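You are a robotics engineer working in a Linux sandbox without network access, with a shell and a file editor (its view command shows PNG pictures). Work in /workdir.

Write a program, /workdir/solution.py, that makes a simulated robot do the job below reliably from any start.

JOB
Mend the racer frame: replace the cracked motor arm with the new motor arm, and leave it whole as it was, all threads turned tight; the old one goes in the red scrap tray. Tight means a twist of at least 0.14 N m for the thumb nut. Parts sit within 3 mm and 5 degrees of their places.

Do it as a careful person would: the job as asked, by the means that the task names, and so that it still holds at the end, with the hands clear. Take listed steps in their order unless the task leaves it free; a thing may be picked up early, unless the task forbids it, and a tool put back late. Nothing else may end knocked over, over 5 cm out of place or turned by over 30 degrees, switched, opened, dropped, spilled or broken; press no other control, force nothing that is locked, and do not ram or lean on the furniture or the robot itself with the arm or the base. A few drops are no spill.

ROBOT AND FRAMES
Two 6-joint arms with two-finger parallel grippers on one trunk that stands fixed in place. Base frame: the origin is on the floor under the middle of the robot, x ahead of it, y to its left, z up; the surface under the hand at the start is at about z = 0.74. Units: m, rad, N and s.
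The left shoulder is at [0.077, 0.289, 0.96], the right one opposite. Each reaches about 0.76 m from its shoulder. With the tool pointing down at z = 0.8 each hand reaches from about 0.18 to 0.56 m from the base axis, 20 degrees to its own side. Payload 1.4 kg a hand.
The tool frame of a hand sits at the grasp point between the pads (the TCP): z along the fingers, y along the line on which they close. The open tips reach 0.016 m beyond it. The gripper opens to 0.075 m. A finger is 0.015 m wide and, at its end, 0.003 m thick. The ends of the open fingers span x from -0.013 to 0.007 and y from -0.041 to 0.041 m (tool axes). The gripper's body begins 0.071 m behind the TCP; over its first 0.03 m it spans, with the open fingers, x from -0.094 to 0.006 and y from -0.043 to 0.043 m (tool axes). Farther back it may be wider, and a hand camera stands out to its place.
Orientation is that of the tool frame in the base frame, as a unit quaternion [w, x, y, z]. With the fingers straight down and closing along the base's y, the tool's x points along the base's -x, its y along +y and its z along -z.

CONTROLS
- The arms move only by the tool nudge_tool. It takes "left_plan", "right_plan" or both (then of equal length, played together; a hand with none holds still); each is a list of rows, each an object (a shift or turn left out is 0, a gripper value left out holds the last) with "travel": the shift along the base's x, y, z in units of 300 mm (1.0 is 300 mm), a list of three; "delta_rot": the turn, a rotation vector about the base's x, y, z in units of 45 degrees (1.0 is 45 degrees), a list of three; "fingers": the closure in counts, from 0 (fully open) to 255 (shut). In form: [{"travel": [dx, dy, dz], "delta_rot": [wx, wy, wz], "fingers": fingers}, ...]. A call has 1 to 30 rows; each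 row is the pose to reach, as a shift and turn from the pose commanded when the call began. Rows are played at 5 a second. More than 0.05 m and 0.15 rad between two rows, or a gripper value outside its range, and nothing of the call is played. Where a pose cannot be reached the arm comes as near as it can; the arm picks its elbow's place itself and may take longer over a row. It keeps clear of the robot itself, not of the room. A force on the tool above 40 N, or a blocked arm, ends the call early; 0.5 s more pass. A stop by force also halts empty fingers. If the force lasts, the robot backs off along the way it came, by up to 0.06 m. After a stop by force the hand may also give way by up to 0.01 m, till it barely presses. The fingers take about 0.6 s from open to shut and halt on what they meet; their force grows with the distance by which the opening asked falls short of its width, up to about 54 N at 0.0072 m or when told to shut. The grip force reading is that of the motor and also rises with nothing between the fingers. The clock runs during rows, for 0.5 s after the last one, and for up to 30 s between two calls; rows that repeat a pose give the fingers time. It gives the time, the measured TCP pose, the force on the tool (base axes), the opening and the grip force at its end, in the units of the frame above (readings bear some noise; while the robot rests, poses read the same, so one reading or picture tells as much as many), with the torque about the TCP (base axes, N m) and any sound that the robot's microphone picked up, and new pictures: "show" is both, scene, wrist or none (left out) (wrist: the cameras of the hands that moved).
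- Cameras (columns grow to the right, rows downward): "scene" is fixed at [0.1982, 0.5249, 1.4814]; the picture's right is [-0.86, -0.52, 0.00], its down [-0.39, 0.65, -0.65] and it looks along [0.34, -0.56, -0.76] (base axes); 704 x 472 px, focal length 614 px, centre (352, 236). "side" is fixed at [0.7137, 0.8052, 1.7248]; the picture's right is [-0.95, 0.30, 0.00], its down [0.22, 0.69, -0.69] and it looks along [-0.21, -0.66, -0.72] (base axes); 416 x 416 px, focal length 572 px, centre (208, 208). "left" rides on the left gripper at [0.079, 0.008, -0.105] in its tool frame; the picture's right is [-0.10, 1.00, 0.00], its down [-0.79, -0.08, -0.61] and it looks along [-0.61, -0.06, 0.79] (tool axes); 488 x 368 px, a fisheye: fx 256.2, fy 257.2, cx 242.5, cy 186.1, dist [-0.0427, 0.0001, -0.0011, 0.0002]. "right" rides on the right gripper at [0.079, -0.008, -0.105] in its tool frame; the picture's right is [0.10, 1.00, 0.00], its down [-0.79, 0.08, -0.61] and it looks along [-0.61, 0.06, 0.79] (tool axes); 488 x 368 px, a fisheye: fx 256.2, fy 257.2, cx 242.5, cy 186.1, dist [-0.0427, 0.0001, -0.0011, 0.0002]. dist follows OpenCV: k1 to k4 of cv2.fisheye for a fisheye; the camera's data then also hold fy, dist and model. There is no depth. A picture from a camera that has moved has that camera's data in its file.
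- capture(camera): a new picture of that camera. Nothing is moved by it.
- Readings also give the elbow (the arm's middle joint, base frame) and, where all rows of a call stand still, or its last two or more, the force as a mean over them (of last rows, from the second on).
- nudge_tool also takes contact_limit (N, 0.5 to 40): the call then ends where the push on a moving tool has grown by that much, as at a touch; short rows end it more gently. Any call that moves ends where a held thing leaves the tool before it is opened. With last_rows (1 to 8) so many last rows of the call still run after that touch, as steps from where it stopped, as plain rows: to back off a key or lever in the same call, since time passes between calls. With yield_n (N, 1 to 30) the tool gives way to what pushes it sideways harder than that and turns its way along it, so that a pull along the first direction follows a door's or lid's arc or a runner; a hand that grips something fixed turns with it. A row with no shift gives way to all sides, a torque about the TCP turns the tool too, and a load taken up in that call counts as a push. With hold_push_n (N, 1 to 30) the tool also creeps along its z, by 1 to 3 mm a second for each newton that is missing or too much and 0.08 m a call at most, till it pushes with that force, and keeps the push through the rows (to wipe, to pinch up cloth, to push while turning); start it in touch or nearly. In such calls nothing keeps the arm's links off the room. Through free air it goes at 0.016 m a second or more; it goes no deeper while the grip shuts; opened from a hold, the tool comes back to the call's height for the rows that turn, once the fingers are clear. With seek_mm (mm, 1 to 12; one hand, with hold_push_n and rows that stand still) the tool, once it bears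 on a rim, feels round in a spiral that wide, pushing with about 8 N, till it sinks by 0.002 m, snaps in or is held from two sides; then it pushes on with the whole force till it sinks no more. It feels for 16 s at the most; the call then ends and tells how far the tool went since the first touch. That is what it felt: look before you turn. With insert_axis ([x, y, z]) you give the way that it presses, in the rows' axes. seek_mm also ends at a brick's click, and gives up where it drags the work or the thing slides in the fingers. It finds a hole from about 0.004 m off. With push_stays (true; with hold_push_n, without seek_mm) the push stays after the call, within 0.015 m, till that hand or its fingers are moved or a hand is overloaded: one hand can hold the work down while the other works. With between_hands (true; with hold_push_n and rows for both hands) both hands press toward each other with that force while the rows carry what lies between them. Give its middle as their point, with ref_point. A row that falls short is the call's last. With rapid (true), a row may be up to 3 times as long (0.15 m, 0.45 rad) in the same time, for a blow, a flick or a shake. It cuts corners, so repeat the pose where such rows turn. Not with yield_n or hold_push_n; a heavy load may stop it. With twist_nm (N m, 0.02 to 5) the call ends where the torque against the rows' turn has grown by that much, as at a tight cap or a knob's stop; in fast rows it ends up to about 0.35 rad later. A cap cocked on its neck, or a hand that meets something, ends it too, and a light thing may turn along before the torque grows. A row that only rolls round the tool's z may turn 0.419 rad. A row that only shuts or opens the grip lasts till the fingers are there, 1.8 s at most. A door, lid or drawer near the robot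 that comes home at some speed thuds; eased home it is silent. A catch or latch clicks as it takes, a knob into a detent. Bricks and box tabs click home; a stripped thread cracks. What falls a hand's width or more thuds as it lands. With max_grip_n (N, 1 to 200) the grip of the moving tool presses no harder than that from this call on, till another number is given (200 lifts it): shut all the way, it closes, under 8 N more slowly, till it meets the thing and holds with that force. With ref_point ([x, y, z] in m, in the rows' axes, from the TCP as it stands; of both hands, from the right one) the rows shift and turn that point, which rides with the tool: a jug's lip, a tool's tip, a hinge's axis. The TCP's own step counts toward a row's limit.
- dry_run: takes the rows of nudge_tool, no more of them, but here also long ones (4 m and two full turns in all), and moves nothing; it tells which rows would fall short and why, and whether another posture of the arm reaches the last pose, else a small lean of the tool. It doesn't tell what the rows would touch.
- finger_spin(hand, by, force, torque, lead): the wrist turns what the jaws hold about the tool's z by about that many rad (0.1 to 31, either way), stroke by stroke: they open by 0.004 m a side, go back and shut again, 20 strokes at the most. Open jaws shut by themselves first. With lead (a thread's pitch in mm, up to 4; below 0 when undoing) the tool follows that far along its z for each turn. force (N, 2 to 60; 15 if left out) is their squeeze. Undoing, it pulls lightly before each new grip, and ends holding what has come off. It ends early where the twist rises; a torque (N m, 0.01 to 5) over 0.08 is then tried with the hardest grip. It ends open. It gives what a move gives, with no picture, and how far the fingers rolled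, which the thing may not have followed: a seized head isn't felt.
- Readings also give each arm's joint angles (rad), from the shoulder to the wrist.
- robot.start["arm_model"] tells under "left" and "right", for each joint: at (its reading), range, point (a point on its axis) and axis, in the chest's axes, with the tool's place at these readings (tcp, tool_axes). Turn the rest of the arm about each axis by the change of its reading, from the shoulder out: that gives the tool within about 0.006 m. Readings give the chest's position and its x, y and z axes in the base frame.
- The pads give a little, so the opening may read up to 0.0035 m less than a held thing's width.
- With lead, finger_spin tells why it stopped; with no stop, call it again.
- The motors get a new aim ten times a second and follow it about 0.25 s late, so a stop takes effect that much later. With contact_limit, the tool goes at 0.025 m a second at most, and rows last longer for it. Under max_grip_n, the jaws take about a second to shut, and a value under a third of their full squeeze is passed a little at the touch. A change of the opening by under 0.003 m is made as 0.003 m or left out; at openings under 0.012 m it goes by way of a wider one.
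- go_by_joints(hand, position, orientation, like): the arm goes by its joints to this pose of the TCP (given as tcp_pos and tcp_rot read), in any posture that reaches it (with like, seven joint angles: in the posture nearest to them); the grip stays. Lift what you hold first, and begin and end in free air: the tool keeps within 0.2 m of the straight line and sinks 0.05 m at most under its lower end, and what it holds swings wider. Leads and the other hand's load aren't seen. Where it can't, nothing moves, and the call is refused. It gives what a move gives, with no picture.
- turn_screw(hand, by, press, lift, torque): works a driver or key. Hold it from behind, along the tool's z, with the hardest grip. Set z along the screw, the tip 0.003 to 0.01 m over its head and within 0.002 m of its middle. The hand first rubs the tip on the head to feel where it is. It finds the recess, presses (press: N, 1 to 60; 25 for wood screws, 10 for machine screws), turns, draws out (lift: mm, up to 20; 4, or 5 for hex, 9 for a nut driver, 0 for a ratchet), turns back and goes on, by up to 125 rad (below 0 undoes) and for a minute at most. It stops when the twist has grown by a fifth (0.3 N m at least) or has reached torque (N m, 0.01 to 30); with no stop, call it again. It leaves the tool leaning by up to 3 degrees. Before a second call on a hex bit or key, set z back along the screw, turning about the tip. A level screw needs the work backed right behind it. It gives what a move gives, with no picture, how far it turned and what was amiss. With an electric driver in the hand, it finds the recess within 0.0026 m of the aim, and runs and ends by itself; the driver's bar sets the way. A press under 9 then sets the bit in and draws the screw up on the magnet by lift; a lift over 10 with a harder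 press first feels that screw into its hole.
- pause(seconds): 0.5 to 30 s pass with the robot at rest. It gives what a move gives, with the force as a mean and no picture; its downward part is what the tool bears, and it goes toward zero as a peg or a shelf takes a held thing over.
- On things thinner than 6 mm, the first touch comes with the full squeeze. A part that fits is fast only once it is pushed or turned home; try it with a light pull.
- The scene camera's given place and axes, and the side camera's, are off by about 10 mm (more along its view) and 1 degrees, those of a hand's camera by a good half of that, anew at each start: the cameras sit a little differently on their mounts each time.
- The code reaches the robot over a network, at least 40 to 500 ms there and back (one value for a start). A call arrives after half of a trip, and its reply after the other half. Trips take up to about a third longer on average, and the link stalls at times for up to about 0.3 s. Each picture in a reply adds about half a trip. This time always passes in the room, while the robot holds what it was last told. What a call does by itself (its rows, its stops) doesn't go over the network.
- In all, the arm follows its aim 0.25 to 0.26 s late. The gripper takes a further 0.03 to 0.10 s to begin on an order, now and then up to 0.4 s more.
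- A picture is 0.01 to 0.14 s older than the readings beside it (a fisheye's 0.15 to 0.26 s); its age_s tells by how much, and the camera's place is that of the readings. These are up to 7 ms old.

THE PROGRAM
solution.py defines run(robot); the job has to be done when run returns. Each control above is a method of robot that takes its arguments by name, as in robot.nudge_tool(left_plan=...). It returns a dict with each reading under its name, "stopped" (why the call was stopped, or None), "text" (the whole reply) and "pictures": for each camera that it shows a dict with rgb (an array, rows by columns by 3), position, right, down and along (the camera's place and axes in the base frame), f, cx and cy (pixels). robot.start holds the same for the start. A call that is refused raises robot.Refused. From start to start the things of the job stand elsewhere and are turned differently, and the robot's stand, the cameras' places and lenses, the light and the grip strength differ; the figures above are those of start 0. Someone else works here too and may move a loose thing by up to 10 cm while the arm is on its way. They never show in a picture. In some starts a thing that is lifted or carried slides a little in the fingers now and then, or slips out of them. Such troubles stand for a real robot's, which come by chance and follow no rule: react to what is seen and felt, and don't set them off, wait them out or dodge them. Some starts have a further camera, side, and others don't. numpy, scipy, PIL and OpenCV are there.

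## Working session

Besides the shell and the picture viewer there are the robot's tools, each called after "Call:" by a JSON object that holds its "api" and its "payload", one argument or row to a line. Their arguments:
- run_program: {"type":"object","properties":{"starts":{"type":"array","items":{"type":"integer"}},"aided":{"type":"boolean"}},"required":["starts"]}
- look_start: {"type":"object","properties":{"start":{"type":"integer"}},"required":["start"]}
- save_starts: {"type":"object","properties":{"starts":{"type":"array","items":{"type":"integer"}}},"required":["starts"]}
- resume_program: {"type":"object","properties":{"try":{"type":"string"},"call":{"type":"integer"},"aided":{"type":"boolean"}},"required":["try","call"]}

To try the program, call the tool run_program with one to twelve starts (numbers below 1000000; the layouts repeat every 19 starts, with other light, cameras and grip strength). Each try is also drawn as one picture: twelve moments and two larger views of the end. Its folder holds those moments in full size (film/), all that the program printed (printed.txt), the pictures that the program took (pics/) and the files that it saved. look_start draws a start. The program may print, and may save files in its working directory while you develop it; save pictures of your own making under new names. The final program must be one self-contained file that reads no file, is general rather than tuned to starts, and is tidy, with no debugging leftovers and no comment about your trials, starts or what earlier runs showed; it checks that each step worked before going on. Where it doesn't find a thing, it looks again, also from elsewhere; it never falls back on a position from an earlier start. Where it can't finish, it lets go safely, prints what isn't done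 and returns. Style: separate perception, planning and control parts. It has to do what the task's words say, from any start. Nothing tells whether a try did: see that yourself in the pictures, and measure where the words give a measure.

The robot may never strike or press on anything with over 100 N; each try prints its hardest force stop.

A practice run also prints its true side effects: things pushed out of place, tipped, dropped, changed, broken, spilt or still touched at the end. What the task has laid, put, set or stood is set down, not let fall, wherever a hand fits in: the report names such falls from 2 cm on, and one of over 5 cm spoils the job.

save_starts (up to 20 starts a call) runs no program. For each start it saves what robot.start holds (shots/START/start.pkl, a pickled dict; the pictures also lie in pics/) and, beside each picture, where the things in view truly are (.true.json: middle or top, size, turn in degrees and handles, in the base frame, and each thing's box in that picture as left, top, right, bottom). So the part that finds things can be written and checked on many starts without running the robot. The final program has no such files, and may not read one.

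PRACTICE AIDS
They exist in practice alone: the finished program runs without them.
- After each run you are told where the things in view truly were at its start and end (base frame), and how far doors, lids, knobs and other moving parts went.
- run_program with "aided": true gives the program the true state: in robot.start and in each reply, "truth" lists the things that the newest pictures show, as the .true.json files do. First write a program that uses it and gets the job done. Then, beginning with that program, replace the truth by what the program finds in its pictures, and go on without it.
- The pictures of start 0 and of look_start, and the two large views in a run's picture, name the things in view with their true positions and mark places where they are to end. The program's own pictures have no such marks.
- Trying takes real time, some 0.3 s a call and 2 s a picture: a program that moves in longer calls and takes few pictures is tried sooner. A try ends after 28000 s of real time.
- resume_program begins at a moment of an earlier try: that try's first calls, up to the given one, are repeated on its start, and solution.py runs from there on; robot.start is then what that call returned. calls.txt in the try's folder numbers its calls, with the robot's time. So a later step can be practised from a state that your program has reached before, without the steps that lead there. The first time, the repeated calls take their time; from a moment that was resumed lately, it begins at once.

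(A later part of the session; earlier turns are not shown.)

```bash
cd /workdir/dev; cat job.py dv.py dbg.py opt.py all.py sv.py; ls; ls ../runs
```

```text
RUNNING_GRIP, TIGHTENING_GRIP, HARDEST_GRIP = 22, 45, 200
TIGHT_TWIST, LEAST_TWIST = 0.26, 0.2
SAFE_TURNS = THREAD_TURNS - 0.35


class NutDriver:
    """Works one thumb nut with the left hand's fingers, stroke by stroke about its stud."""

    def __init__(self, handler, nut, seat):
        self.handler, self.bench, self.nut, self.seat = handler, handler.bench, nut, seat
        self.hand, self.turns = handler.hands["left"], 0.0

    @cached_property
    def sweep(self):
        return self.handler.planner.sweep(self.hand.arm, self.bench.body.world @ self.seat)

    @property
    def turns_per_stroke(self):
        return (self.sweep.high - self.sweep.low) / (2 * math.pi)

    @property
    def height(self):
        """How far the nut is seen to stand above its seat."""
        return self.nut.state[2, 3] - self.seat[2, 3]

    def tool(self, heading, rise=0.0):
        return flat_pose(*carry(self.nut.world, np.array(NUT.spot) * MM + (0, 0, rise)), heading) @ grip_pose(self.sweep.lean)

    def arc(self, start, end, opening, rise=0.0):
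        headings = np.linspace(start, end, math.ceil(abs(end - start) / 0.135) + 1)[1:]
        return self.hand.rows_along([self.tool(heading, rise) for heading in headings], opening)

    def stroke(self, start, end, force, show="none"):
        """Shut the fingers and turn the nut from one heading to another."""
        self.hand.play([(self.hand.aim_joints, 0.0)] * 5 + self.arc(start, end, 0.0, -0.5 * MM), show, max_grip_n=force)
        if abs(self.hand.arm.opening - NUT.width * MM) > 3 * MM:
            raise Setback("the fingers did not shut on the thumb nut")
        turns = (end - start) / (2 * math.pi)
        self.turns += turns
        height = np.clip(self.height + turns * THREAD_PITCH, 0, THREAD_TURNS * THREAD_PITCH)
        self.nut.state = raised(self.nut.state, height - self.height)
        self.nut.loosen(spread((0.05, 0.05, 0.3), 0))
        self.bench.body.loosen(flat_spread(0.5, 0.5))

    def swing_back(self, start, end):
        """Open the fingers and turn them back for the next stroke."""
        opening = NUT.width * MM + 12 * MM
        self.hand.play([(self.hand.aim_joints, opening)] * 2 + self.arc(start, end, opening))
        self.handler.check(self.hand, self.nut)
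        self.handler.align(self.hand, self.nut, partial(self.tool, end),
                           lambda: offsets(self.hand.arm.world, self.tool(end), [(0, 0, 0.016)]), 2 * MM, 2.2 * MM, 4)

    def hold(self, heading):
        """Take the gripped nut for free of its thread."""
        self.handler.take_hold(self.hand, Hold(self.hand.arm, self.nut, heading - yaw_of(self.nut.world), self.sweep.lean))

    def leave_on_stud(self, height):
        self.hand.hold = None
        self.nut.put(raised(self.seat, height), spread(0.2, 0), self.bench.body)

    def unscrew(self):
        """Turn the nut off its stud; the hand holds it afterwards."""
        low = self.sweep.low
        self.handler.engage("left")
        self.handler.close_in(self.hand, self.nut, partial(self.tool, low))
        for _ in range(math.ceil(2 * THREAD_TURNS / self.turns_per_stroke)):
            if abs(self.height / THREAD_PITCH - self.turns) > 1:
                self.turns = self.height / THREAD_PITCH
            safe = SAFE_TURNS - self.turns
            share = safe / math.ceil(safe / self.turns_per_stroke) if safe > 0.02 else self.turns_per_stroke
            high = low + share * 2 * math.pi
            self.stroke(low, high, HARDEST_GRIP if self.turns < 1 else GRIP_FORCE, "none" if safe > 0.02 else "wrist")
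            if safe <= 0.02:
                height = self.height
                self.hold(high)
                if self.handler.draw_out(self.hand, 4 * MM):
                    return
                self.leave_on_stud(height)
            self.swing_back(high, low)
        raise Setback("the thumb nut does not come off")

    def start_on_thread(self):
        """Set the nut on its stud and turn it until it stays in line with it."""
        hand = self.handler.fetch(self.nut, leans=[self.sweep.lean], sides=["left"])
        body, top = self.bench.body, THREAD_TURNS * THREAD_PITCH
        for _ in range(5):
            spin = flat_pose(0, 0, top, self.sweep.high - hand.hold.heading - yaw_of(body.world))
            if self.handler.insert(hand, lambda: body.world @ self.seat @ spin):
                grasp, hold = self.nut.state, hand.hold
                self.leave_on_stud(top)
                self.turns = THREAD_TURNS
                self.stroke(self.sweep.high, self.sweep.low, RUNNING_GRIP, "wrist")
                self.nut.put(grasp, spread(1, 1), hand.arm)
                hand.hold = hold
                self.handler.check(hand, body)
                across, up = offsets(self.nut.world, body.world @ self.seat, self.nut.holes())
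                if across < 0.7 * MM and up < top + 0.7 * MM:
                    self.leave_on_stud(min(up, top))
                    self.swing_back(self.sweep.low, self.sweep.high)
                    return
        raise Setback("the thumb nut does not take to its thread")

    def run_down(self):
        for _ in range(math.ceil(1.5 * THREAD_TURNS / self.turns_per_stroke)):
            if self.height < 0.3 * MM or (self.turns < self.turns_per_stroke and self.height < 1 * MM):
                return
            if self.height > (self.turns + 1.5) * THREAD_PITCH:
                break
            self.stroke(self.sweep.high, self.sweep.low, RUNNING_GRIP)
            self.swing_back(self.sweep.low, self.sweep.high)
        raise Setback("the thumb nut does not run down its thread")

    def tighten(self):
        """Turn in short steps until the wrist feels the nut tight, or the fingers slip at a twist that is enough."""
        hand, headings = self.hand, np.arange(self.sweep.high, self.sweep.low, -12 * DEG)
        for _ in range(math.ceil(2.5 / self.turns_per_stroke)):
            hand.shut(TIGHTENING_GRIP)
            peak = 0.0
            for start, end in zip(headings, headings[1:]):
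                rows = self.arc(start, end, 0.0)
                hand.play(rows + rows[-1:], "none")
                twist = hand.reply["left_torque"][2]
                if twist > TIGHT_TWIST or peak > max(LEAST_TWIST, twist + 0.03):
                    hand.open(opening_for(self.nut))
                    return
                peak = max(peak, twist)
            self.swing_back(headings[-1], headings[0])
        raise Setback("the thumb nut does not get tight")

    def screw_on(self):
        self.handler.engage("left")
        if self.nut.parent is self.bench.body:
            self.handler.close_in(self.hand, self.nut, partial(self.tool, self.sweep.high))
        else:
            self.start_on_thread()
        self.run_down()
        self.tighten()
        self.hand.glide(raised(self.hand.arm.world, 0.025), 0.006)
        self.handler.check(self.hand, self.nut)


class Repair:
    """The job's steps. Each may be begun again after a setback, and takes up where things stand."""

    def __init__(self, robot):
        self.handler = Handler(robot)
        self.bench, self.cracked, self.seat = self.handler.bench, None, None
        self.drivers = [NutDriver(self.handler, nut, seat) for nut, seat in zip(self.bench.nuts, NUT_SEATS)]

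    def steps(self):
        return [("finding the racer and its cracked arm", self.survey),
                *(("taking a thumb nut off", partial(self.remove_nut, driver)) for driver in self.drivers),
                ("taking the clamp plate off", self.remove_plate),
                ("putting the cracked arm in the scrap tray", self.scrap_cracked),
                ("fitting the new arm", lambda: self.fit(self.bench.spare, [self.seat])),
                ("putting the clamp plate back", lambda: self.fit(self.bench.plate, [PLATE_SEAT])),
                *(("screwing a thumb nut on", driver.screw_on) for driver in self.drivers),
                ("clearing the hands", self.clear)]

    def survey(self):
        bench = self.bench
        if not any(bench.find_racer(name) for name in [*bench.fixed_cameras, *bench.arms]):
            raise Setback("the racer is not in view")
        for name in bench.views:
            bench.register(name)
        self.cracked = bench.find_cracked()
        if not self.cracked:
            raise Setback("the cracked arm is not in view")
        self.seat = ARM_SEATS[bench.fitted.index(self.cracked)]
        for part in (bench.spare, bench.tray):
            score, frame = max((bench.search(name, part) for name in bench.fixed_cameras), key=lambda found: found[0])
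            if score > 0.35:
                part.put(frame, flat_spread(5, 5))

    def remove_nut(self, driver):
        if driver.nut.parent is self.bench.body:
            driver.unscrew()
        self.handler.park(self.handler.fetch(driver.nut))

    def remove_plate(self):
        self.handler.park(self.handler.fetch(self.bench.plate))

    def scrap_cracked(self):
        handler, tray = self.handler, self.bench.tray
        if not tray.placed:
            handler.seek(tray)
        places = [flat_pose(0, 0, TRAY_FLOOR, yaw * DEG) @ flat_pose(-70 * MM, 0, 0) for yaw in (0, 180, 15, -15, 195, 165)]
        hand = handler.fetch(self.cracked, [tray.world @ place for place in places], sides=("right", "left"))
        place = max(places, key=lambda place: min(0.1, handler.planner.rate(hand.hold, [tray.world @ place])))
        handler.set_down(hand, lambda: tray.world @ place, tray)

    def fit(self, part, seats):
        body = self.bench.body
        hand = self.handler.fetch(part, [body.world @ seat for seat in seats])
        seat = seats[0]
        if not self.handler.insert(hand, lambda: body.world @ seat):
            self.handler.park(hand)
            raise Setback(f"the {part.kind.name} did not go home")
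        self.handler.let_go(hand, seat, body)

    def clear(self):
        for hand in self.handler.hands.values():
            self.handler.rest(hand)


def run(robot):
    repair = Repair(robot)
    for name, step in repair.steps():
        for _ in range(6):
            try:
                step()
                break
            except Setback as setback:
                print(f"Setback in {name}: {setback}.")
        else:
            print(f"Not done: {name}.")
            return


import pickle,glob,json,time,sys,os
np.set_printoptions(linewidth=220,suppress=True,precision=1)
U=np.array([MM,MM,MM,DEG,DEG,DEG])
def draw(B,name,sc=2,view=None):
    view=view or B.views[name]; bodies=B.things+B.covers(name)
    back=inverse(B.cameras[name].world); fr=np.array([back@b.world for b in bodies]); ol=Outline(view,[b.shape for b in bodies],fr,len(bodies))
    im=cv2.resize((255*(view.rgb[:,:,::-1]/255)**0.8).astype(np.uint8),None,fx=sc,fy=sc,interpolation=cv2.INTER_CUBIC)
    if len(ol.points):
        f,cl=ol.match(fr,1.5); g=ol.gaps(fr,f)[0]
        for p,gg,c in zip(view.project(ol.seen(fr)),g,cl):
            x,y=np.round((p+.5)*sc-.5).astype(int); im[max(y,0):y+1+(sc>1),max(x,0):x+1+(sc>1)]=(0,255,255) if abs(gg)<1 and c>.3 else (0,0,255)
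    return im
def names(B):
    n={B.jig:'jig',B.body:'body',B.plate:'plate',B.spare:'new',B.tray:'tray',B.table:'table'}
    n.update({p:'crk' if p.kind is CRACKED else 'a%d'%k for k,p in enumerate(B.fitted)}); n.update({p:'n%d'%k for k,p in enumerate(B.nuts)})
    return n
def sshow(B,S,ok):
    n=names(B); g=S.group
    s=('' if ok else '!')+('racer' if len(g)>1 else n.get(g[0],'?'))+' %d/%d'%(S.agreeing.sum(),S.expected.sum())
    if len(g)>1: s+=' ('+' '.join('%s %d/%d'%(n[b],a,e) for b,a,e in zip(g,S.agreeing,S.expected) if e and n[b] in ('n0','n1','new','plate','crk'))+')'
    return s
def fp(fr): return np.r_[fr[:3,3]/MM-(0,0,740),yaw_of(fr)/DEG,tilt_of(fr)/DEG]
def snap(rep):
    B=rep.bench; nodes=B.belief.nodes; ix=lambda n: None if n is None else nodes.index(n); H=rep.handler.hands
    return dict(doubt=B.belief.doubt.copy(),nodes=[{k:(ix(v) if k=='parent' else v.name if k=='kind' else v) for k,v in n.__dict__.items() if k in ('state','parent','placed','kind','joints','read','opening')} for n in nodes],
      hands={s:(h.aim_joints,h.resting,h.hold and (ix(h.hold.part),h.hold.heading,h.hold.lean)) for s,h in H.items()},cracked=ix(rep.cracked),seat=rep.seat,turns=[d.turns for d in rep.drivers])
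def unsnap(rep,S):
    B=rep.bench; nodes=B.belief.nodes; B.belief.doubt=S['doubt'].copy(); K={k.name:k for k in (ARM,CRACKED,NUT,PLATE,TRAY)}
    for n,d in zip(nodes,S['nodes']):
        for k,v in d.items(): setattr(n,k,(None if v is None else nodes[v]) if k=='parent' else K[v] if k=='kind' else v)
        if 'kind' in d: n.shape=n.kind.shape
    for s,(aim,r,hold) in S['hands'].items():
        h=rep.handler.hands[s]; h.aim_joints,h.resting=aim,r; h.hold=hold and Hold(h.arm,nodes[hold[0]],*hold[1:])
    rep.cracked=None if S['cracked'] is None else nodes[S['cracked']]; rep.seat=S['seat']
    for d,t in zip(rep.drivers,S.get('turns',(0,0))): d.turns=t
LOG=open('dbg.txt','w',buffering=1)
def dp(*a): print(*a,file=LOG)
class Rec:
    def __init__(s,r): s._r=r; s.start=r.start; s.Refused=r.Refused; s.n=0; s.last=r.start; s.pics={}
    def __getattr__(s,name):
        if name.startswith('_'): raise AttributeError(name)
        def f(**kw):
            o=getattr(s._r,name)(**kw); s.n+=1
            if 'clock' in o or 'truth' in o: s.last=o
            s.pics.update(o.get('pictures',{}))
            if o.get('stopped'): dp('   [%d] STOPPED'%s.n,o['stopped'])
            for l in o['text'].split('\n'):
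                if l and not l.startswith(('left','right','chest','clock','taken')): dp('   [%d] >'%s.n,l[:300])
            return o
        return f
CENTRES={'motor arm':(69.5,0,17.5),'cracked motor arm':(69.5,0,17.5),'clamp plate':(0,0,10),'thumb nut':(0,0,8),'scrap tray':(0,0,14)}
def terr(R,part):
    c=carry(part.world,np.array(CENTRES[part.kind.name])*MM); T=[t for t in R.last.get('truth',[]) if t['name']==part.kind.name]
    if not T: return ''
    t=min(T,key=lambda t:np.linalg.norm(t['centre']-c))
    return ' | %s true %s y%.0f t%.0f err %s'%(part.kind.name[:5],(np.array(t['centre'])*1000-(0,0,740)).round().astype(int),t['yaw'],t.get('tilt',0),(c-t['centre'])/MM)
def instrument(R,rep):
    B=rep.bench; os.makedirs('snaps',exist_ok=True)
    def wrap_(cls,name,post):
        old=getattr(cls,name)
        def f(self,*a,**k):
            r=old(self,*a,**k); post(self,r,*a,**k); return r
        setattr(cls,name,f)
    def pre(cls,*ns):
        for name in ns:
            def mk(old,name):
                def f(self,*a,**k):
                    dp('[%d] -- %s'%(R.n,name)); return old(self,*a,**k)
                return f
            setattr(cls,name,mk(getattr(cls,name),name))
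    pre(Handler,'seek','close_in','take_hold','draw_out','let_go','set_down','park','insert','rest','look_at')
    pre(NutDriver,'start_on_thread','run_down','tighten')
    old_obs=Bench.observe
    LAST=[]
    wrap_(Sighting,'confirm',lambda s,r,*a,**k: LAST.append(sshow(B,s,r)))
    def obs(self,name,target=None):
        before=snap(rep); LAST.clear(); reaches=None; r=old_obs(self,name,target); load=self.load_of(name); A=self.arms[name]
        s='[%d] %s tip %s w%.1f F%s %s'%(R.n,'ok ' if r else 'BAD',fp(A.world@pose((0,0,0.016),TOOL_DOWN))[:4],A.opening/MM,np.array(R.last.get(name+'_force',[0])),' '.join(LAST))
        if load: s+=' held %s'%fp(inverse(self.body.world)@raised(load.world,0.74))+terr(R,load)
        elif isinstance(target,Part): s+=(' h %.2f'%(target.state[2,3]/MM-33) if target.kind is NUT and target.parent else '')+terr(R,target)
        dp(s)
        P=dict(R.pics[name]); P['rgb']=cv2.imencode('.png',np.asarray(P['rgb']))[1]
        pickle.dump((before,snap(rep),name,None if target is None else self.belief.nodes.index(target),reaches,P,R.last.get('truth')),open('snaps/%04d.pkl'%R.n,'wb'))
        return r
    Bench.observe=obs
    wrap_(Bench,'search',lambda s,r,name,part,*a,**k: dp('    search',name,part.kind.name,'%.2f'%r[0],fp(r[1])))
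    wrap_(Bench,'register',lambda s,r,name: dp('    register',name,r))
    wrap_(Planner,'hold',lambda s,r,*a,**k: dp('    hold',r and (r.arm.side,round(r.heading/DEG),round(r.lean/DEG))))
    wrap_(Planner,'sweep',lambda s,r,*a,**k: dp('    sweep',np.array([r.lean,r.low,r.high])/DEG))
    wrap_(Planner,'parking',lambda s,r,*a,**k: dp('    parking',None if r is None else fp(r)))
    wrap_(Bench,'racer_lift',lambda s,r,*a: dp('[%d] racer lift %.1f'%(R.n,r/MM),[(t['centre'],t.get('tilt')) for t in R.last.get('truth',[]) if t['name']=='racer body']))
    wrap_(NutDriver,'stroke',lambda s,r,*a: dp('      turns %.2f'%s.turns))
    RAW=open('raw.pkl','wb')
    old_play=Hand.play
    def play(self,rows,show='wrist',**k):
        old_play(self,rows,show,**k)
        pickle.dump((R.n,self.side,self.aim_joints,self.arm.joints,{k:v for k,v in self.reply.items() if k not in('pictures','text')}),RAW); RAW.flush()
        if show=='none': dp('[%d]     T %s F %s w%.1f g%.0f'%(R.n,self.reply[self.side+'_torque'],self.reply[self.side+'_force'],self.arm.opening/MM,self.reply[self.side+'_gripper_force']))
    Hand.play=play
def run(robot):
    R=Rec(robot); first=0; S=None
    if robot.start['clock']>1:
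        cands=[pickle.load(open(f,'rb')) for f in sorted(glob.glob('/workdir/runs/*/step*.pkl'),reverse=True)]
        S=[c for c in cands if c['clock']==robot.start['clock'] and c['pos']==robot.start['left_tcp_pos']][0]
        R.start=pickle.load(open(S['start'],'rb')); first=S['k']; R.n=S['n']
    else: pickle.dump(robot.start,open('start.pkl','wb'))
    R.pics.update(R.start['pictures'])
    rep=Repair(R); instrument(R,rep)
    if S: unsnap(rep,S['snap'])
    for k,(name,step) in list(enumerate(rep.steps()))[first:]:
        if k>=globals().get('STOP',99): return
        for attempt in range(globals().get('TRIES',6)):
            if R.n and 'clock' in R.last: pickle.dump(dict(k=k,n=R.n,clock=R.last['clock'],pos=R.last['left_tcp_pos'],snap=snap(rep),start=S['start'] if S else os.path.abspath('start.pkl')),open('step%04d.pkl'%R.n,'wb'))
            dp('[%d] ==== STEP %d %s'%(R.n,k,name))
            try:
                step(); break
            except Setback as e:
                dp('[%d] SETBACK'%R.n,e); print('[%d] step %d:'%(R.n,k),e)
        else:
            print('NOT DONE',name); return
    print('done',R.n)
TRIES=3
for _f in ('geo','cam','kin','solids','shapes','belief','fit','find','arm','bench','plan','hand','skills','job','dv'): exec(compile(open(f'/workdir/dev/{_f}.py').read(),_f+'.py','exec'))
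from mont import mont
def shot(n):
    st=pickle.load(open(f'/workdir/shots/{n}/start.pkl','rb'))
    th=[t for f in glob.glob(f'/workdir/shots/{n}/pics/*.true.json') for t in json.load(open(f))['things']]
    b=[t for t in th if t['name']=='racer body'][0]; a=[t for t in th if t['name']=='motor arm' and t['centre'][2]<0.77][0]; tr=[t for t in th if t['name']=='scrap tray'][0]
    return st,b,a,tr
class Fake:
    Refused=Exception
    def __init__(s,start): s.start=start
_reps={}
def state(run,n,after=True):
    d=glob.glob(f'/workdir/runs/{run}*')[0]
    if d not in _reps:
        f=d+'/start.pkl'
        if not os.path.exists(f): f=pickle.load(open(sorted(glob.glob(d+'/step*.pkl'))[0],'rb'))['start']
        _reps[d]=Repair(Fake(pickle.load(open(f,'rb'))))
    rep=_reps[d]; b,a,name,t,reaches,P,truth=pickle.load(open(d+'/snaps/%04d.pkl'%n,'rb'))
    unsnap(rep,a if after else b); P['rgb']=cv2.imdecode(P['rgb'],1); B=rep.bench; B.views[name]=View(P)
    return rep,B,name,(None if t is None else B.belief.nodes[t]),reaches,truth
exec(open('/workdir/dev/all.py').read())
ims=[]
for n in sys.argv[2:]:
    rep,B,name,*_=state(sys.argv[1],abs(int(n)),int(n)>0); im=draw(B,name,2 if len(sys.argv)<5 else 1); cv2.putText(im,n,(5,20),0,0.7,(255,255,255),2); ims.append(im)
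c=2 if len(ims) in (2,4) else 3
while len(ims)%c and len(ims)>1: ims.append(ims[0]*0)
cv2.imwrite('/workdir/v/s.png',np.vstack([np.hstack(ims[i:i+c]) for i in range(0,len(ims),c)]))
all.py
arm.py
belief.py
bench.py
cam.py
dbg.py
dv.py
find.py
fit.py
geo.py
hand.py
job.py
kin.py
load.py
looks.pkl
mk.sh
mont.py
old
old2
old3
opt.py
plan.py
shapes.py
skills.py
solids.py
sv.py
t22.py
t30.py
t31.py
t32.py
t33.py
t34.py
t35.py
t36.py
t37.py
t38.py
t39.py
t40.py
t41.py
t42.py
002_start1
003_start3
004_start3
005_start3
006_start3
007_start1
007_start2
007_start3
008_start3
009_start3
010_start3
011_start0
011_start4
012_start3
012_start4
012_start7
013_start3
013_start4
013_start7
014_start3
014_start4
014_start7
```

```bash
cd /workdir/runs/014_start3; cut -c1-230 dbg.txt | sed -n 1,135p
```

```text
[0] ==== STEP 0 finding the racer and its cracked arm
    register scene True
    register scene True
    register right True
    register left True
    register side True
    search scene motor arm 0.94 [ 534.  417.    0. -110.    0.]
    search side motor arm 0.97 [ 531.  417.    0. -105.    0.]
    search scene scrap tray 0.99 [465. -93.   0.  90.   0.]
    search side scrap tray 0.99 [468. -93.   0.  90.   0.]
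[0] ==== STEP 1 taking a thumb nut off
    sweep [ 10. -90.  90.]
[0] -- rest
[1] -- close_in
[2] ok  tip [431.4 169.7  63.  -90.7] w39.0 F[-2.2  0.5  0.7] racer 717/898 (crk 38/59 n0 71/82 n1 70/80 plate 89/137) h -0.02 | thumb true [428 150  41] y-90 t0 err [ 3.2 11.7 -0. ]
[3] ok  tip [430.5 160.1  57.6 -90. ] w39.0 F[-1.7  0.9 -0.1] racer 691/863 (crk 41/60 n0 75/84 n1 69/78 plate 90/145) h 0.02 | thumb true [428 150  41] y-90 t0 err [ 3.1 11.2  0. ]
[4] ok  tip [428.7 160.8  36.8 -90. ] w39.0 F[-1.3  0.5  0.2] racer 525/634 (crk 14/14 n0 73/76 n1 73/78 plate 94/131) h 0.05 | thumb true [428 150  41] y-90 t0 err [ 3.1 11.2  0. ]
[5] ok  tip [428.8 160.8  36.8 -89.9] w39.0 F[-0.7  0.5  0.7] racer 519/638 (crk 12/14 n0 68/75 n1 69/78 plate 98/132) h 0.06 | thumb true [428 150  41] y-90 t0 err [ 3.1 11.1  0.1]
[6] ok  tip [431.6 160.   38.1 -90. ] w39.0 F[-2.4  0.4  0. ] racer 577/692 (crk 11/17 n0 69/75 n1 74/81 plate 102/127) h 0.07 | thumb true [428 150  41] y-90 t0 err [ 3.1 11.1  0.1]
[7]     T [0.11, 0.13, -0.01] F [-0.8, 0.5, 1.0] w20.8 g57
      turns 0.47
[8] ok  tip [430.5 162.2  37.1 -89.9] w32.8 F[ 0.5  0.2 -0.4] racer 540/651 (crk 10/12 n0 74/75 n1 65/73 plate 103/129) h 0.59 | thumb true [428 149  41] y79 t0 err [ 3.4 11.2  0.6]
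[9] ok  tip [429.4 161.7  37.7 -89.7] w32.8 F[-1.8  1.7 -0.5] racer 522/645 (crk 12/13 n0 70/75 n1 65/73 plate 95/130) h 0.63 | thumb true [428 149  41] y79 t0 err [ 3.3 11.2  0.6]
[10] ok  tip [429.  160.   37.8 -90. ] w32.8 F[ 0.6 -0.3 -0.8] racer 549/671 (crk 14/18 n0 73/75 n1 69/74 plate 95/136) h 0.63 | thumb true [428 149  41] y79 t0 err [ 3.3 11.6  0.6]
[11] ok  tip [431.  158.9  37.9 -90. ] w32.8 F[-0.4 -0.4 -0.2] racer 577/705 (crk 14/21 n0 77/79 n1 66/73 plate 103/135) h 0.63 | thumb true [428 149  41] y79 t0 err [ 3.3 11.6  0.6]
[12]     T [0.1, 0.08, -0.05] F [0.9, -0.2, 1.6] w20.3 g57
      turns 0.94
[13] ok  tip [429.7 162.2  37.1 -90. ] w33.3 F[-0.1  0.   0.6] racer 527/646 (crk 9/11 n0 69/76 n1 66/72 plate 97/127) h 1.20 | thumb true [428 149  42] y-112 t0 err [ 3.4 11.6  0.2]
[14] ok  tip [429.3 161.1  37.3 -89.9] w33.3 F[ 0.2 -0.7 -0.8] racer 534/648 (crk 10/13 n0 70/77 n1 66/73 plate 107/134) h 1.21 | thumb true [428 149  42] y-112 t0 err [ 3.4 11.6  0.2]
[15] ok  tip [429.6 161.3  37.4 -90. ] w33.3 F[0.8 0.1 0. ] racer 542/663 (crk 13/15 n0 71/77 n1 66/73 plate 99/134) h 1.15 | thumb true [428 149  42] y-112 t0 err [ 3.4 12.   0.2]
[16]     T [0.05, 0.14, 0.0] F [-1.3, 1.4, -0.7] w20.5 g58
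      turns 1.41
[17] ok  tip [428.2 163.1  37.  -89.9] w32.5 F[-0.9  0.2  0.8] racer 519/632 (crk 9/11 n0 57/60 n1 66/73 plate 105/134) h 1.66 | thumb true [428 149  42] y57 t0 err [ 3.6 12.   0.7]
[18] ok  tip [428.1 162.7  37.1 -89.8] w32.5 F[0.9 0.5 0.1] racer 535/634 (crk 9/11 n0 60/60 n1 68/74 plate 107/135) h 1.64 | thumb true [428 149  42] y57 t0 err [ 3.6 12.   0.6]
[19] ok  tip [432.2 160.6  39.2 -90.2] w32.5 F[ 1.3  0.2 -0.7] racer 591/712 (crk 13/19 n0 71/76 n1 64/72 plate 108/133) h 1.60 | thumb true [428 149  42] y57 t0 err [ 3.4 12.2  0.6]
[20]     T [0.07, 0.16, -0.02] F [-0.3, -0.3, 0.0] w20.8 g38
      turns 1.88
[21] ok  tip [430.  162.5  38.7 -90. ] w32.8 F[-0.3 -0.2 -0.1] racer 551/670 (crk 12/15 n0 72/77 n1 61/73 plate 102/131) h 2.04 | thumb true [428 149  43] y-135 t0 err [ 3.6 12.4  0. ]
[22] ok  tip [430.7 161.7  38.7 -90. ] w32.8 F[ 0.2  0.6 -0.1] racer 575/701 (crk 13/17 n0 68/77 n1 62/73 plate 100/132) h 2.01 | thumb true [428 149  43] y-135 t0 err [ 3.5 12.1  0. ]
[23]     T [0.06, 0.11, -0.02] F [-0.1, 1.1, -0.3] w20.3 g38
      turns 2.35
[24] ok  tip [429.5 161.3  39.5 -90. ] w33.3 F[ 0.8  0.4 -1.1] racer 564/697 (crk 13/20 n0 67/76 n1 63/73 plate 101/135) h 2.49 | thumb true [428 149  43] y35 t0 err [ 3.5 11.9  0.5]
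[25] ok  tip [430.4 160.7  39.5 -90. ] w33.3 F[ 0.7  0.2 -0.2] racer 563/708 (crk 13/20 n0 58/76 n1 64/73 plate 99/133) h 2.43 | thumb true [428 149  43] y35 t0 err [ 3.5 11.8  0.4]
[26]     T [0.04, 0.16, -0.05] F [-0.6, 0.7, 0.2] w20.8 g37
      turns 2.83
[27] ok  tip [429.5 160.3  39.2 -89.9] w32.8 F[ 0.  -0.3 -0.2] racer 587/703 (crk 16/20 n0 71/76 n1 66/74 plate 102/136) h 2.90 | thumb true [428 149  44] y-157 t0 err [ 3.6 11.6 -0.1]
[28] ok  tip [428.2 160.4  39.4 -90. ] w32.8 F[1.  0.2 0.5] racer 577/692 (crk 14/21 n0 61/62 n1 73/80 plate 102/136) h 2.86 | thumb true [428 149  44] y-157 t0 err [ 3.6 11.7 -0.1]
[29] ok  tip [430.  159.6  39.6 -90.1] w32.8 F[-0.7 -0.1 -0.8] racer 592/708 (crk 15/22 n0 70/77 n1 69/73 plate 108/136) h 2.81 | thumb true [428 149  44] y-157 t0 err [ 3.6 11.7 -0.2]
[30]     T [0.06, 0.17, -0.01] F [-1.6, 1.7, 0.3] w20.8 g37
      turns 3.30
[31] ok  tip [430.7 160.6  40.6 -90.1] w32.8 F[-0.2  0.  -0.5] racer 596/723 (crk 23/24 n0 69/77 n1 65/73 plate 106/136) h 3.27 | thumb true [428 149  44] y11 t0 err [ 3.6 11.9  0.3]
[32]     T [0.1, 0.11, -0.03] F [-0.6, 1.1, -0.3] w20.5 g37
      turns 3.77
[33] ok  tip [431.2 159.4  40.5 -89.9] w32.5 F[-0.5  0.5 -0.3] racer 601/724 (crk 23/25 n0 63/77 n1 65/72 plate 100/137) h 3.69 | thumb true [428 149  45] y-179 t0 err [ 3.6 11.7 -0.3]
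[34]     T [0.06, 0.13, -0.02] F [-1.6, 2.0, 0.4] w20.8 g37
      turns 4.24
[35] ok  tip [432.2 160.1  41.  -90.4] w33.0 F[ 0.4  0.5 -0.4] racer 617/750 (crk 18/25 n0 75/77 n1 65/73 plate 103/136) h 4.34 | thumb true [428 149  45] y-10 t0 err [ 3.7 11.9  0.3]
[36]     T [0.11, 0.1, -0.05] F [0.8, 0.8, -0.1] w20.5 g37
      turns 4.71
[37] ok  tip [430.5 160.1  41.2 -89.8] w32.5 F[-0.4  1.2  0.3] racer 593/725 (crk 19/25 n0 60/77 n1 63/72 plate 102/136) h 4.64 | thumb true [428 149  46] y159 t0 err [ 3.8 11.7 -0.4]
[38]     T [0.07, 0.12, 0.01] F [0.2, 0.9, 0.0] w20.5 g37
      turns 5.18
[39] ok  tip [429.9 161.1  41.3 -89.7] w32.5 F[-0.9 -0.1 -1. ] racer 585/708 (crk 18/23 n0 70/77 n1 64/73 plate 104/137) h 5.03 | thumb true [428 149  46] y-32 t0 err [ 4.  11.9  0. ]
[40] ok  tip [430.1 160.4  41.3 -89.9] w32.5 F[-0.5  1.  -0.2] racer 607/727 (crk 21/24 n0 68/77 n1 65/73 plate 103/136) h 4.99 | thumb true [428 149  46] y-32 t0 err [ 3.9 11.7 -0. ]
[41]     T [0.04, 0.1, -0.04] F [-0.3, 1.7, 0.0] w20.8 g37
      turns 5.65
[42] ok  tip [430.3 161.   41.9 -89.7] w33.0 F[-0.8  0.9  0. ] racer 608/726 (crk 19/26 n0 71/77 n1 67/73 plate 104/136) h 5.36 | thumb true [428 149  46] y137 t0 err [ 4.  11.6  0.4]
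[43] ok  tip [430.3 161.   42.  -90.1] w33.0 F[-0.4 -0.2 -0.7] racer 610/731 (crk 15/24 n0 71/79 n1 66/73 plate 105/135) h 5.38 | thumb true [428 149  46] y137 t0 err [ 4.  11.5  0.4]
[44] ok  tip [431.2 159.6  42.9 -90.2] w33.0 F[-1.3 -0.1 -0.2] racer 622/754 (crk 25/33 n0 64/79 n1 66/75 plate 105/137) h 5.34 | thumb true [428 149  46] y137 t0 err [ 4.  11.5  0.3]
      turns 6.15
[46] -- take_hold
[46] -- draw_out
[46] ok  tip [431.9 160.9  44.4  90. ] w20.3 F[-1.9  0.8 -0.1] n0 42/45 racer 619/743 (crk 45/60 n1 67/78 plate 84/136) held [-52.1  -2.7  41.4   0.5   1.8] | thumb true [428 149  47] y-43 t1 err [3.9 8.6 2.4]
[47] racer lift 0.0 [([0.48, 0.15, 0.763], 0)]
[47] ok  tip [431.3 160.9  44.9  90.2] w20.3 F[-0.9  0.5 -1.9] n0 49/50 racer 640/743 (crk 48/59 n1 71/78 plate 92/137) held [-52.7  -2.   41.6   0.7   1.9] | thumb true [427 149  48] y-43 t0 err [4.2 9.  1.6]
[48] racer lift 0.2 [([0.48, 0.15, 0.763], 0)]
[48] ok  tip [431.  160.7  46.3  90.1] w20.3 F[ 0.1 -0.1 -1.3] n0 50/50 racer 658/755 (crk 43/59 n1 73/79 plate 96/141) held [-52.9  -1.7  42.8   0.5   1.9] | thumb true [427 149  49] y-43 t0 err [4.1 9.1 1.8]
[49] racer lift 0.2 [([0.48, 0.15, 0.763], 0)]
[49] ok  tip [430.9 160.   48.4  90.1] w20.3 F[-0.2  0.4 -1.3] n0 49/50 racer 689/787 (crk 53/67 n1 71/82 plate 98/143) held [-53.   -1.9  44.7   0.4   1.9] | thumb true [427 148  51] y-43 t0 err [3.9 9.6 1.7]
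[49] -- park
    parking [324.   96.    0.  -89.3   0. ]
[51] -- set_down
[52] ok  tip [316.  105.3  79.8   0.3] w20.3 F[ 1.4 -0.7 -0.9] n0 45/49 racer 185/282 (crk 9/30 plate 20/21) held [-170.5  -52.4   76.   -89.2    2.2] | thumb true [313  97  83] y-133 t1 err [0.7 8.1 1. ]
[53] ok  tip [326.6  97.9  14.3   1.3] w20.3 F[-0.1 -0.1  0.6] n0 46/50 racer 80/80 () held [-159.5  -59.4   10.3  -88.6    0.2] | thumb true [323  89  21] y-134 t3 err [ 1.3  8.9 -2.7]
[54] ok  tip [325.9  96.8   3.1   0.2] w20.3 F[0.2 0.5 1.1] n0 50/52 racer 70/70 () held [-159.9  -60.3   -1.   -89.6    0.2] | thumb true [322  88  10] y-135 t3 err [ 1.8  8.8 -3. ]
[54] -- let_go
[56] ok  tip [325.   96.4  34.2  -0.1] w39.5 F[ 0.2  0.3 -0.8] racer 95/102 () n0 83/99 | thumb true [323  88   8] y-135 t0 err [0.5 8.4 0. ]
[56] ==== STEP 2 taking a thumb nut off
    sweep [ 10. -90.  90.]
[56] -- rest
[56] -- close_in
[57] ok  tip [545.9 150.2  86.1 -91.3] w39.5 F[-4.5  0.3  0.3] racer 849/977 (crk 67/74 n1 84/91 plate 127/181) h 0.05 | thumb true [532 151  41] y-89 t0 err [5.2 9.5 0.1]
[58] ok  tip [535.5 160.4  55.1 -90.4] w39.5 F[ 0.8 -1.2  0.3] racer 785/944 (crk 50/61 n1 80/93 plate 111/165) h 0.06 | thumb true [532 151  41] y-89 t0 err [5.2 9.9 0.1]
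[59] ok  tip [538.1 159.8  40.5 -90.3] w39.5 F[ 1.2 -0.1  0.1] racer 613/760 (crk 15/17 n1 77/90 plate 104/155) h 0.07 | thumb true [532 151  41] y-89 t0 err [ 5.1 10.2  0.1]
[60] ok  tip [538.  160.   40.1 -90.1] w39.5 F[0.6 0.4 0.3] racer 637/759 (crk 15/17 n1 83/91 plate 107/155) h 0.08 | thumb true [532 151  41] y-89 t0 err [ 5.2 10.3  0.1]
[61] ok  tip [536.3 160.8  38.2 -90.1] w39.5 F[ 0.4 -0.8  0.5] racer 594/720 (crk 13/13 n1 72/87 plate 105/153) h 0.09 | thumb true [532 151  41] y-89 t0 err [ 5.1 10.5  0.1]
[62]     T [0.03, -0.11, 0.0] F [-0.5, 0.1, 0.6] w20.8 g57
      turns 0.47
[63] ok  tip [540.5 160.3  39.1 -90.7] w32.8 F[-0.6  0.4 -0.7] racer 620/731 (crk 13/13 n1 76/83 plate 125/161) h 0.96 | thumb true [532 150  41] y80 t0 err [ 5.6 11.2  1. ]
[64] ok  tip [537.9 161.5  40.5 -90.4] w32.8 F[-1.8  0.9  0.3] racer 685/782 (crk 15/16 n1 88/92 plate 128/160) h 1.01 | thumb true [532 150  41] y80 t0 err [ 5.7 11.3  1. ]
[65]     T [-0.04, -0.13, 0.02] F [-4.9, 0.5, -0.2] w20.5 g57
      turns 0.94
[66] ok  tip [539.9 159.7  42.8 -90.4] w32.5 F[-3.2 -0.2 -0.7] racer 669/792 (crk 24/31 n1 86/89 plate 118/164) h 1.45 | thumb true [532 149  42] y-110 t0 err [ 5.8 11.9  0.5]
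[67] ok  tip [536.3 160.4  38.2 -90.3] w32.5 F[-2.5  0.6 -0.3] racer 589/695 (crk 15/15 n1 74/84 plate 114/150) h 1.52 | thumb true [532 149  42] y-110 t0 err [ 5.8 11.9  0.5]
[68]     T [0.0, -0.12, -0.04] F [0.4, 0.2, 0.5] w20.3 g57
      turns 1.41
[69] ok  tip [539.2 160.3  38.5 -90.2] w32.5 F[-2.2  0.8 -0.1] racer 600/706 (crk 14/14 n1 79/86 plate 122/157) h 2.15 | thumb true [532 149  42] y60 t0 err [ 5.8 11.7  1.2]
[70]     T [-0.08, -0.13, -0.02] F [-3.1, 1.7, -0.9] w20.8 g38
      turns 1.88
[71] ok  tip [539.4 159.7  38.7 -90.4] w33.0 F[ 1.1 -0.7 -0.1] racer 598/709 (crk 11/15 n1 74/84 plate 124/160) h 2.76 | thumb true [532 149  43] y-131 t0 err [ 5.4 11.3  0.8]
[72]     T [-0.05, -0.06, -0.04] F [0.4, 0.3, 0.9] w20.5 g37
      turns 2.35
[73] ok  tip [541.  158.8  39.9 -90.5] w32.5 F[-1.6  0.9 -0.4] racer 613/727 (crk 14/14 n1 65/69 plate 114/160) h 3.02 | thumb true [532 149  43] y39 t0 err [ 5.7 11.4  1. ]
[74] ok  tip [536.1 160.5  38.  -90.2] w32.5 F[ 5.2 -1.7  1.2] racer 592/695 (crk 15/15 n1 79/86 plate 115/146) h 3.10 | thumb true [532 149  43] y39 t0 err [ 5.7 11.5  1.1]
[75] ok  tip [533.4 160.6  37.1 -90. ] w32.5 F[-1.2  1.2 -1.7] racer 576/680 (crk 13/13 n1 66/75 plate 98/138) h 3.16 | thumb true [532 149  43] y39 t0 err [ 5.5 11.5  1.2]
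[76] ok  tip [537.6 159.5  41.1 -89.9] w32.5 F[ 1.5 -1.2  0.5] racer 635/760 (crk 23/29 n1 69/87 plate 119/157) h 3.09 | thumb true [532 149  43] y39 t0 err [ 5.5 11.6  1.1]
[77]     T [-0.02, -0.1, -0.01] F [-3.5, 1.6, 0.7] w20.5 g37
      turns 2.83
[78] ok  tip [538.9 159.3  39.8 -90. ] w32.5 F[ 2.9 -0.4  0.6] racer 629/747 (crk 17/22 n1 77/87 plate 123/159) h 3.51 | thumb true [532 149  44] y-151 t0 err [ 5.7 11.6  0.5]
[79]     T [-0.02, -0.08, -0.04] F [-2.5, 1.6, 0.5] w20.8 g38
      turns 3.30
[80] ok  tip [541.  159.4  41.5 -90.3] w33.0 F[ 1.2 -1.2  1.3] racer 628/738 (crk 16/21 n1 65/68 plate 125/160) h 3.90 | thumb true [532 149  44] y18 t0 err [ 5.7 11.7  0.9]
[81] ok  tip [535.4 161.   41.9 -90. ] w33.0 F[-1.7  0.   0. ] racer 652/772 (crk 27/34 n1 72/87 plate 116/150) h 3.84 | thumb true [532 149  44] y18 t0 err [ 5.7 11.8  0.8]
[82] ok  tip [536.4 160.5  41.5 -90. ] w33.0 F[ 0.9 -1.  -0.1] racer 641/770 (crk 25/31 n1 76/87 plate 115/154) h 3.76 | thumb true [532 149  44] y18 t0 err [ 5.7 11.8  0.8]
[83]     T [-0.04, -0.15, -0.01] F [-1.7, 1.3, -0.5] w20.5 g38
      turns 3.77
[84] ok  tip [538.2 160.8  40.9 -89.9] w32.5 F[-1.4 -0.7 -0.3] racer 633/752 (crk 16/20 n1 68/87 plate 120/156) h 4.10 | thumb true [532 149  45] y-174 t0 err [ 5.8 11.9  0.1]
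[85]     T [-0.04, -0.11, -0.01] F [-2.8, 2.2, 0.2] w20.8 g37
      turns 4.24
[86] ok  tip [538.6 161.2  40.  -90. ] w32.8 F[-0.6 -0.2  0.4] racer 646/751 (crk 15/15 n1 73/85 plate 119/154) h 4.54 | thumb true [533 149  45] y-4 t0 err [ 4.7 11.7  0.5]
[87] ok  tip [536.4 160.2  40.9 -90. ] w32.8 F[ 0.4  0.6 -0.1] racer 645/763 (crk 18/23 n1 73/87 plate 117/154) h 4.50 | thumb true [533 149  45] y-4 t0 err [ 4.8 11.8  0.5]
[88]     T [-0.04, -0.1, -0.05] F [-3.1, 1.3, -0.7] w20.8 g37
      turns 4.71
[89] ok  tip [539.7 160.6  45.2 -90. ] w32.8 F[1.4 0.1 1. ] racer 652/796 (crk 24/37 n1 73/84 plate 112/160) h 4.90 | thumb true [533 149  46] y165 t0 err [ 4.7 11.7 -0.1]
[90] ok  tip [536.6 160.8  40.5 -90. ] w32.8 F[1.3 0.2 0.2] racer 652/753 (crk 17/21 n1 82/87 plate 126/153) h 4.94 | thumb true [533 149  46] y165 t0 err [ 4.8 11.7 -0.1]
```

```bash
cd /workdir/dev; cat t22.py; echo ------; cat t41.py; echo -----; cat t42.py; echo ----; cat t38.py
```

```text
exec(open('/workdir/dev/all.py').read())
for n in range(19):
    st,b,a,tr=shot(n); t0=time.time(); rep=Repair(Fake(st)); rep.survey(); B=rep.bench; P=rep.handler.planner; t1=time.time()
    s='%d jig %s new %s/%s tray %s'%(n,fp(B.jig.world)[[0,1,3]].round(),fp(B.spare.world)[3].round() if B.spare.placed else None,a['yaw'],(fp(B.tray.world)[:2]-np.array(tr['centre'][:2])*1000).round() if B.tray.placed else None)
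    for seat in NUT_SEATS:
        w=P.sweep(B.arms['left'],B.body.world@seat); s+=' sw %s'%(np.array([w.lean,w.low,w.high])/DEG).round().astype(int)
    sh=lambda r: r and (r.arm.side[0],round(r.heading/DEG),round(r.lean/DEG))
    room=B.room(B.fixed_cameras,None)
    for nut in B.nuts:
        nut.placed=False; f=P.parking(Hold(B.arms['left'],nut,0,20*DEG),B.room(B.fixed_cameras,None)); nut.put(f,spread(0,0)); s+=' n%s'%fp(f)[:2].round().astype(int)
    h=P.hold(B.plate,B.arms.values(),B.plate.world); s+=' plate %s'%(sh(h),)
    f=P.parking(h,B.room(B.fixed_cameras,B.plate)); B.plate.put(f,spread(0,0)); s+=' %s'%fp(f)[[0,1,3]].round().astype(int)
    places = [flat_pose(0, 0, TRAY_FLOOR, yaw * DEG) @ flat_pose(-70 * MM, 0, 0) for yaw in (0, 180, 15, -15, 195, 165)]
    if B.tray.placed: s+=' crk %s'%(sh(P.hold(rep.cracked,[B.arms['right']],rep.cracked.world,[B.tray.world@p for p in places])),)
    rep.cracked.placed=False
    s+=' new %s'%(sh(P.hold(B.spare,B.arms.values(),B.spare.world,[B.body.world@rep.seat])),)
    print(s,'%.1f %.1f'%(t1-t0,time.time()-t1),flush=True)
    if n<6: cv2.imwrite(f'/workdir/v/room{n}.png',np.clip(room[2]*3000,0,255).astype(np.uint8)[::-1,::-1])
cv2.imwrite('/workdir/v/s.png',np.vstack([np.hstack([cv2.imread(f'/workdir/v/room{i*3+j}.png') for j in range(3)]) for i in range(2)]))
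------
exec(open('/workdir/dev/all.py').read())
D=pickle.load(open('looks.pkl','rb'))
for run,jig in (('014_start3',(0.48,0.15)),('014_start4',(0.53,0.15)),('014_start7',(0.53,0.05))):
    d=D[run]; last=None; print(run)
    for r in d['rows']:
        if r['good']<300: continue
        C=Chain.__new__(Chain); C.__dict__.update(d['chain'][r['side']])
        if last is not None and np.abs(r['q']-last).max()<0.3: continue
        last=r['q']; W=flat_pose(*jig,0.74)@r['cam']@inverse(r['mount']); R=C.tool_at(r['q'])
        if r['n']<260: print('%3d'%r['n'],r['side'][0],r['good'],(r['q']*100).round().astype(int),fp(R@pose((0,0,0),TOOL_DOWN)),twist_between(R,W,R[:3,3])/U)
-----
exec(open('/workdir/dev/all.py').read())
from scipy.optimize import least_squares
D=pickle.load(open('looks.pkl','rb'))
for run,jig in (('014_start3',(0.48,0.15)),('014_start4',(0.53,0.15)),('014_start7',(0.53,0.05))):
    d=D[run]; last=None; rows=[]
    C=Chain.__new__(Chain); C.__dict__.update(d['chain']['left'])
    for r in d['rows']:
        if r['good']<420 or r['side']!='left' or r['q'][2]<0.6 or abs(r['F']).max()>3: continue
        if last is not None and np.abs(r['q']-last).max()<0.1: continue
        last=r['q']; rows.append(r)
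    print(run,len(rows))
    for use in ('j','jm','jmg','jmb','jmgb'):
        def res(p):
            o=[]
            for r in rows:
                J=C.forward(r['q'])[1]
                M=pose(p[12:15]*('b' in use))@C.tool_at(r['q']+p[:6]-('g' in use)*p[15:21]*J[2])
                W=flat_pose(*jig,0.74)@r['cam']@inverse(rows[-1]['mount']@pose(p[6:9]*('m' in use),turn(p[9:12]*('m' in use))))
                o.append(twist_between(M,W,M[:3,3])/U*(1,1,1,4,4,4))
            return np.r_[np.ravel(o),p[:6]/0.04,p[6:9]/0.001,p[9:12]/0.005,p[12:15]/0.01,p[15:]/0.05]
        s=least_squares(res,np.zeros(21)); e=s.fun[:6*len(rows)].reshape(-1,6)
        print('  %-5s'%use,'rms',np.sqrt((e**2).mean(0))/(1,1,1,4,4,4),'j',s.x[:6]*1000,'m',s.x[6:12]/U,'b',s.x[12:15]*1000,'g',s.x[16:20]*1000)
----
exec(open('/workdir/dev/t35.py').read().split("if __name__")[0])
out={}
for run in ('014_start3','014_start4','014_start7'):
    d=glob.glob(f'/workdir/runs/{run}*')[0]; R={n:(side,a,q,r) for n,side,a,q,r in raw(run)}
    L={int(l[1:l.index(']')]):l for l in open(d+'/dbg.txt') if ' tip ' in l}
    rows=[]
    for f in sorted(glob.glob(d+'/snaps/*.pkl')):
        n=int(f[-8:-4]); rep,B,name,t,_,truth=state(run,n)
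        import re
        m=re.search(r' racer (\d+)/',L[n]); good=int(m.group(1)) if m else 0
        rows.append(dict(n=n,side=name,good=good,cam=inverse(B.jig.world)@B.cameras[name].world,jig=B.jig.world,mount=B.cameras[name].state,state=B.arms[name].state,q=R[n][2],a=R[n][1],F=np.array(R[n][3][name+'_force']),load=B.load_of(name) is not None,w=B.arms[name].opening))
    out[run]=dict(rows=rows,chain={s:B.arms[s].chain for s in B.arms},raw=R)
for r in out.values(): r['chain']={s:c.__dict__ for s,c in r['chain'].items()}
pickle.dump(out,open('looks.pkl','wb'))
```

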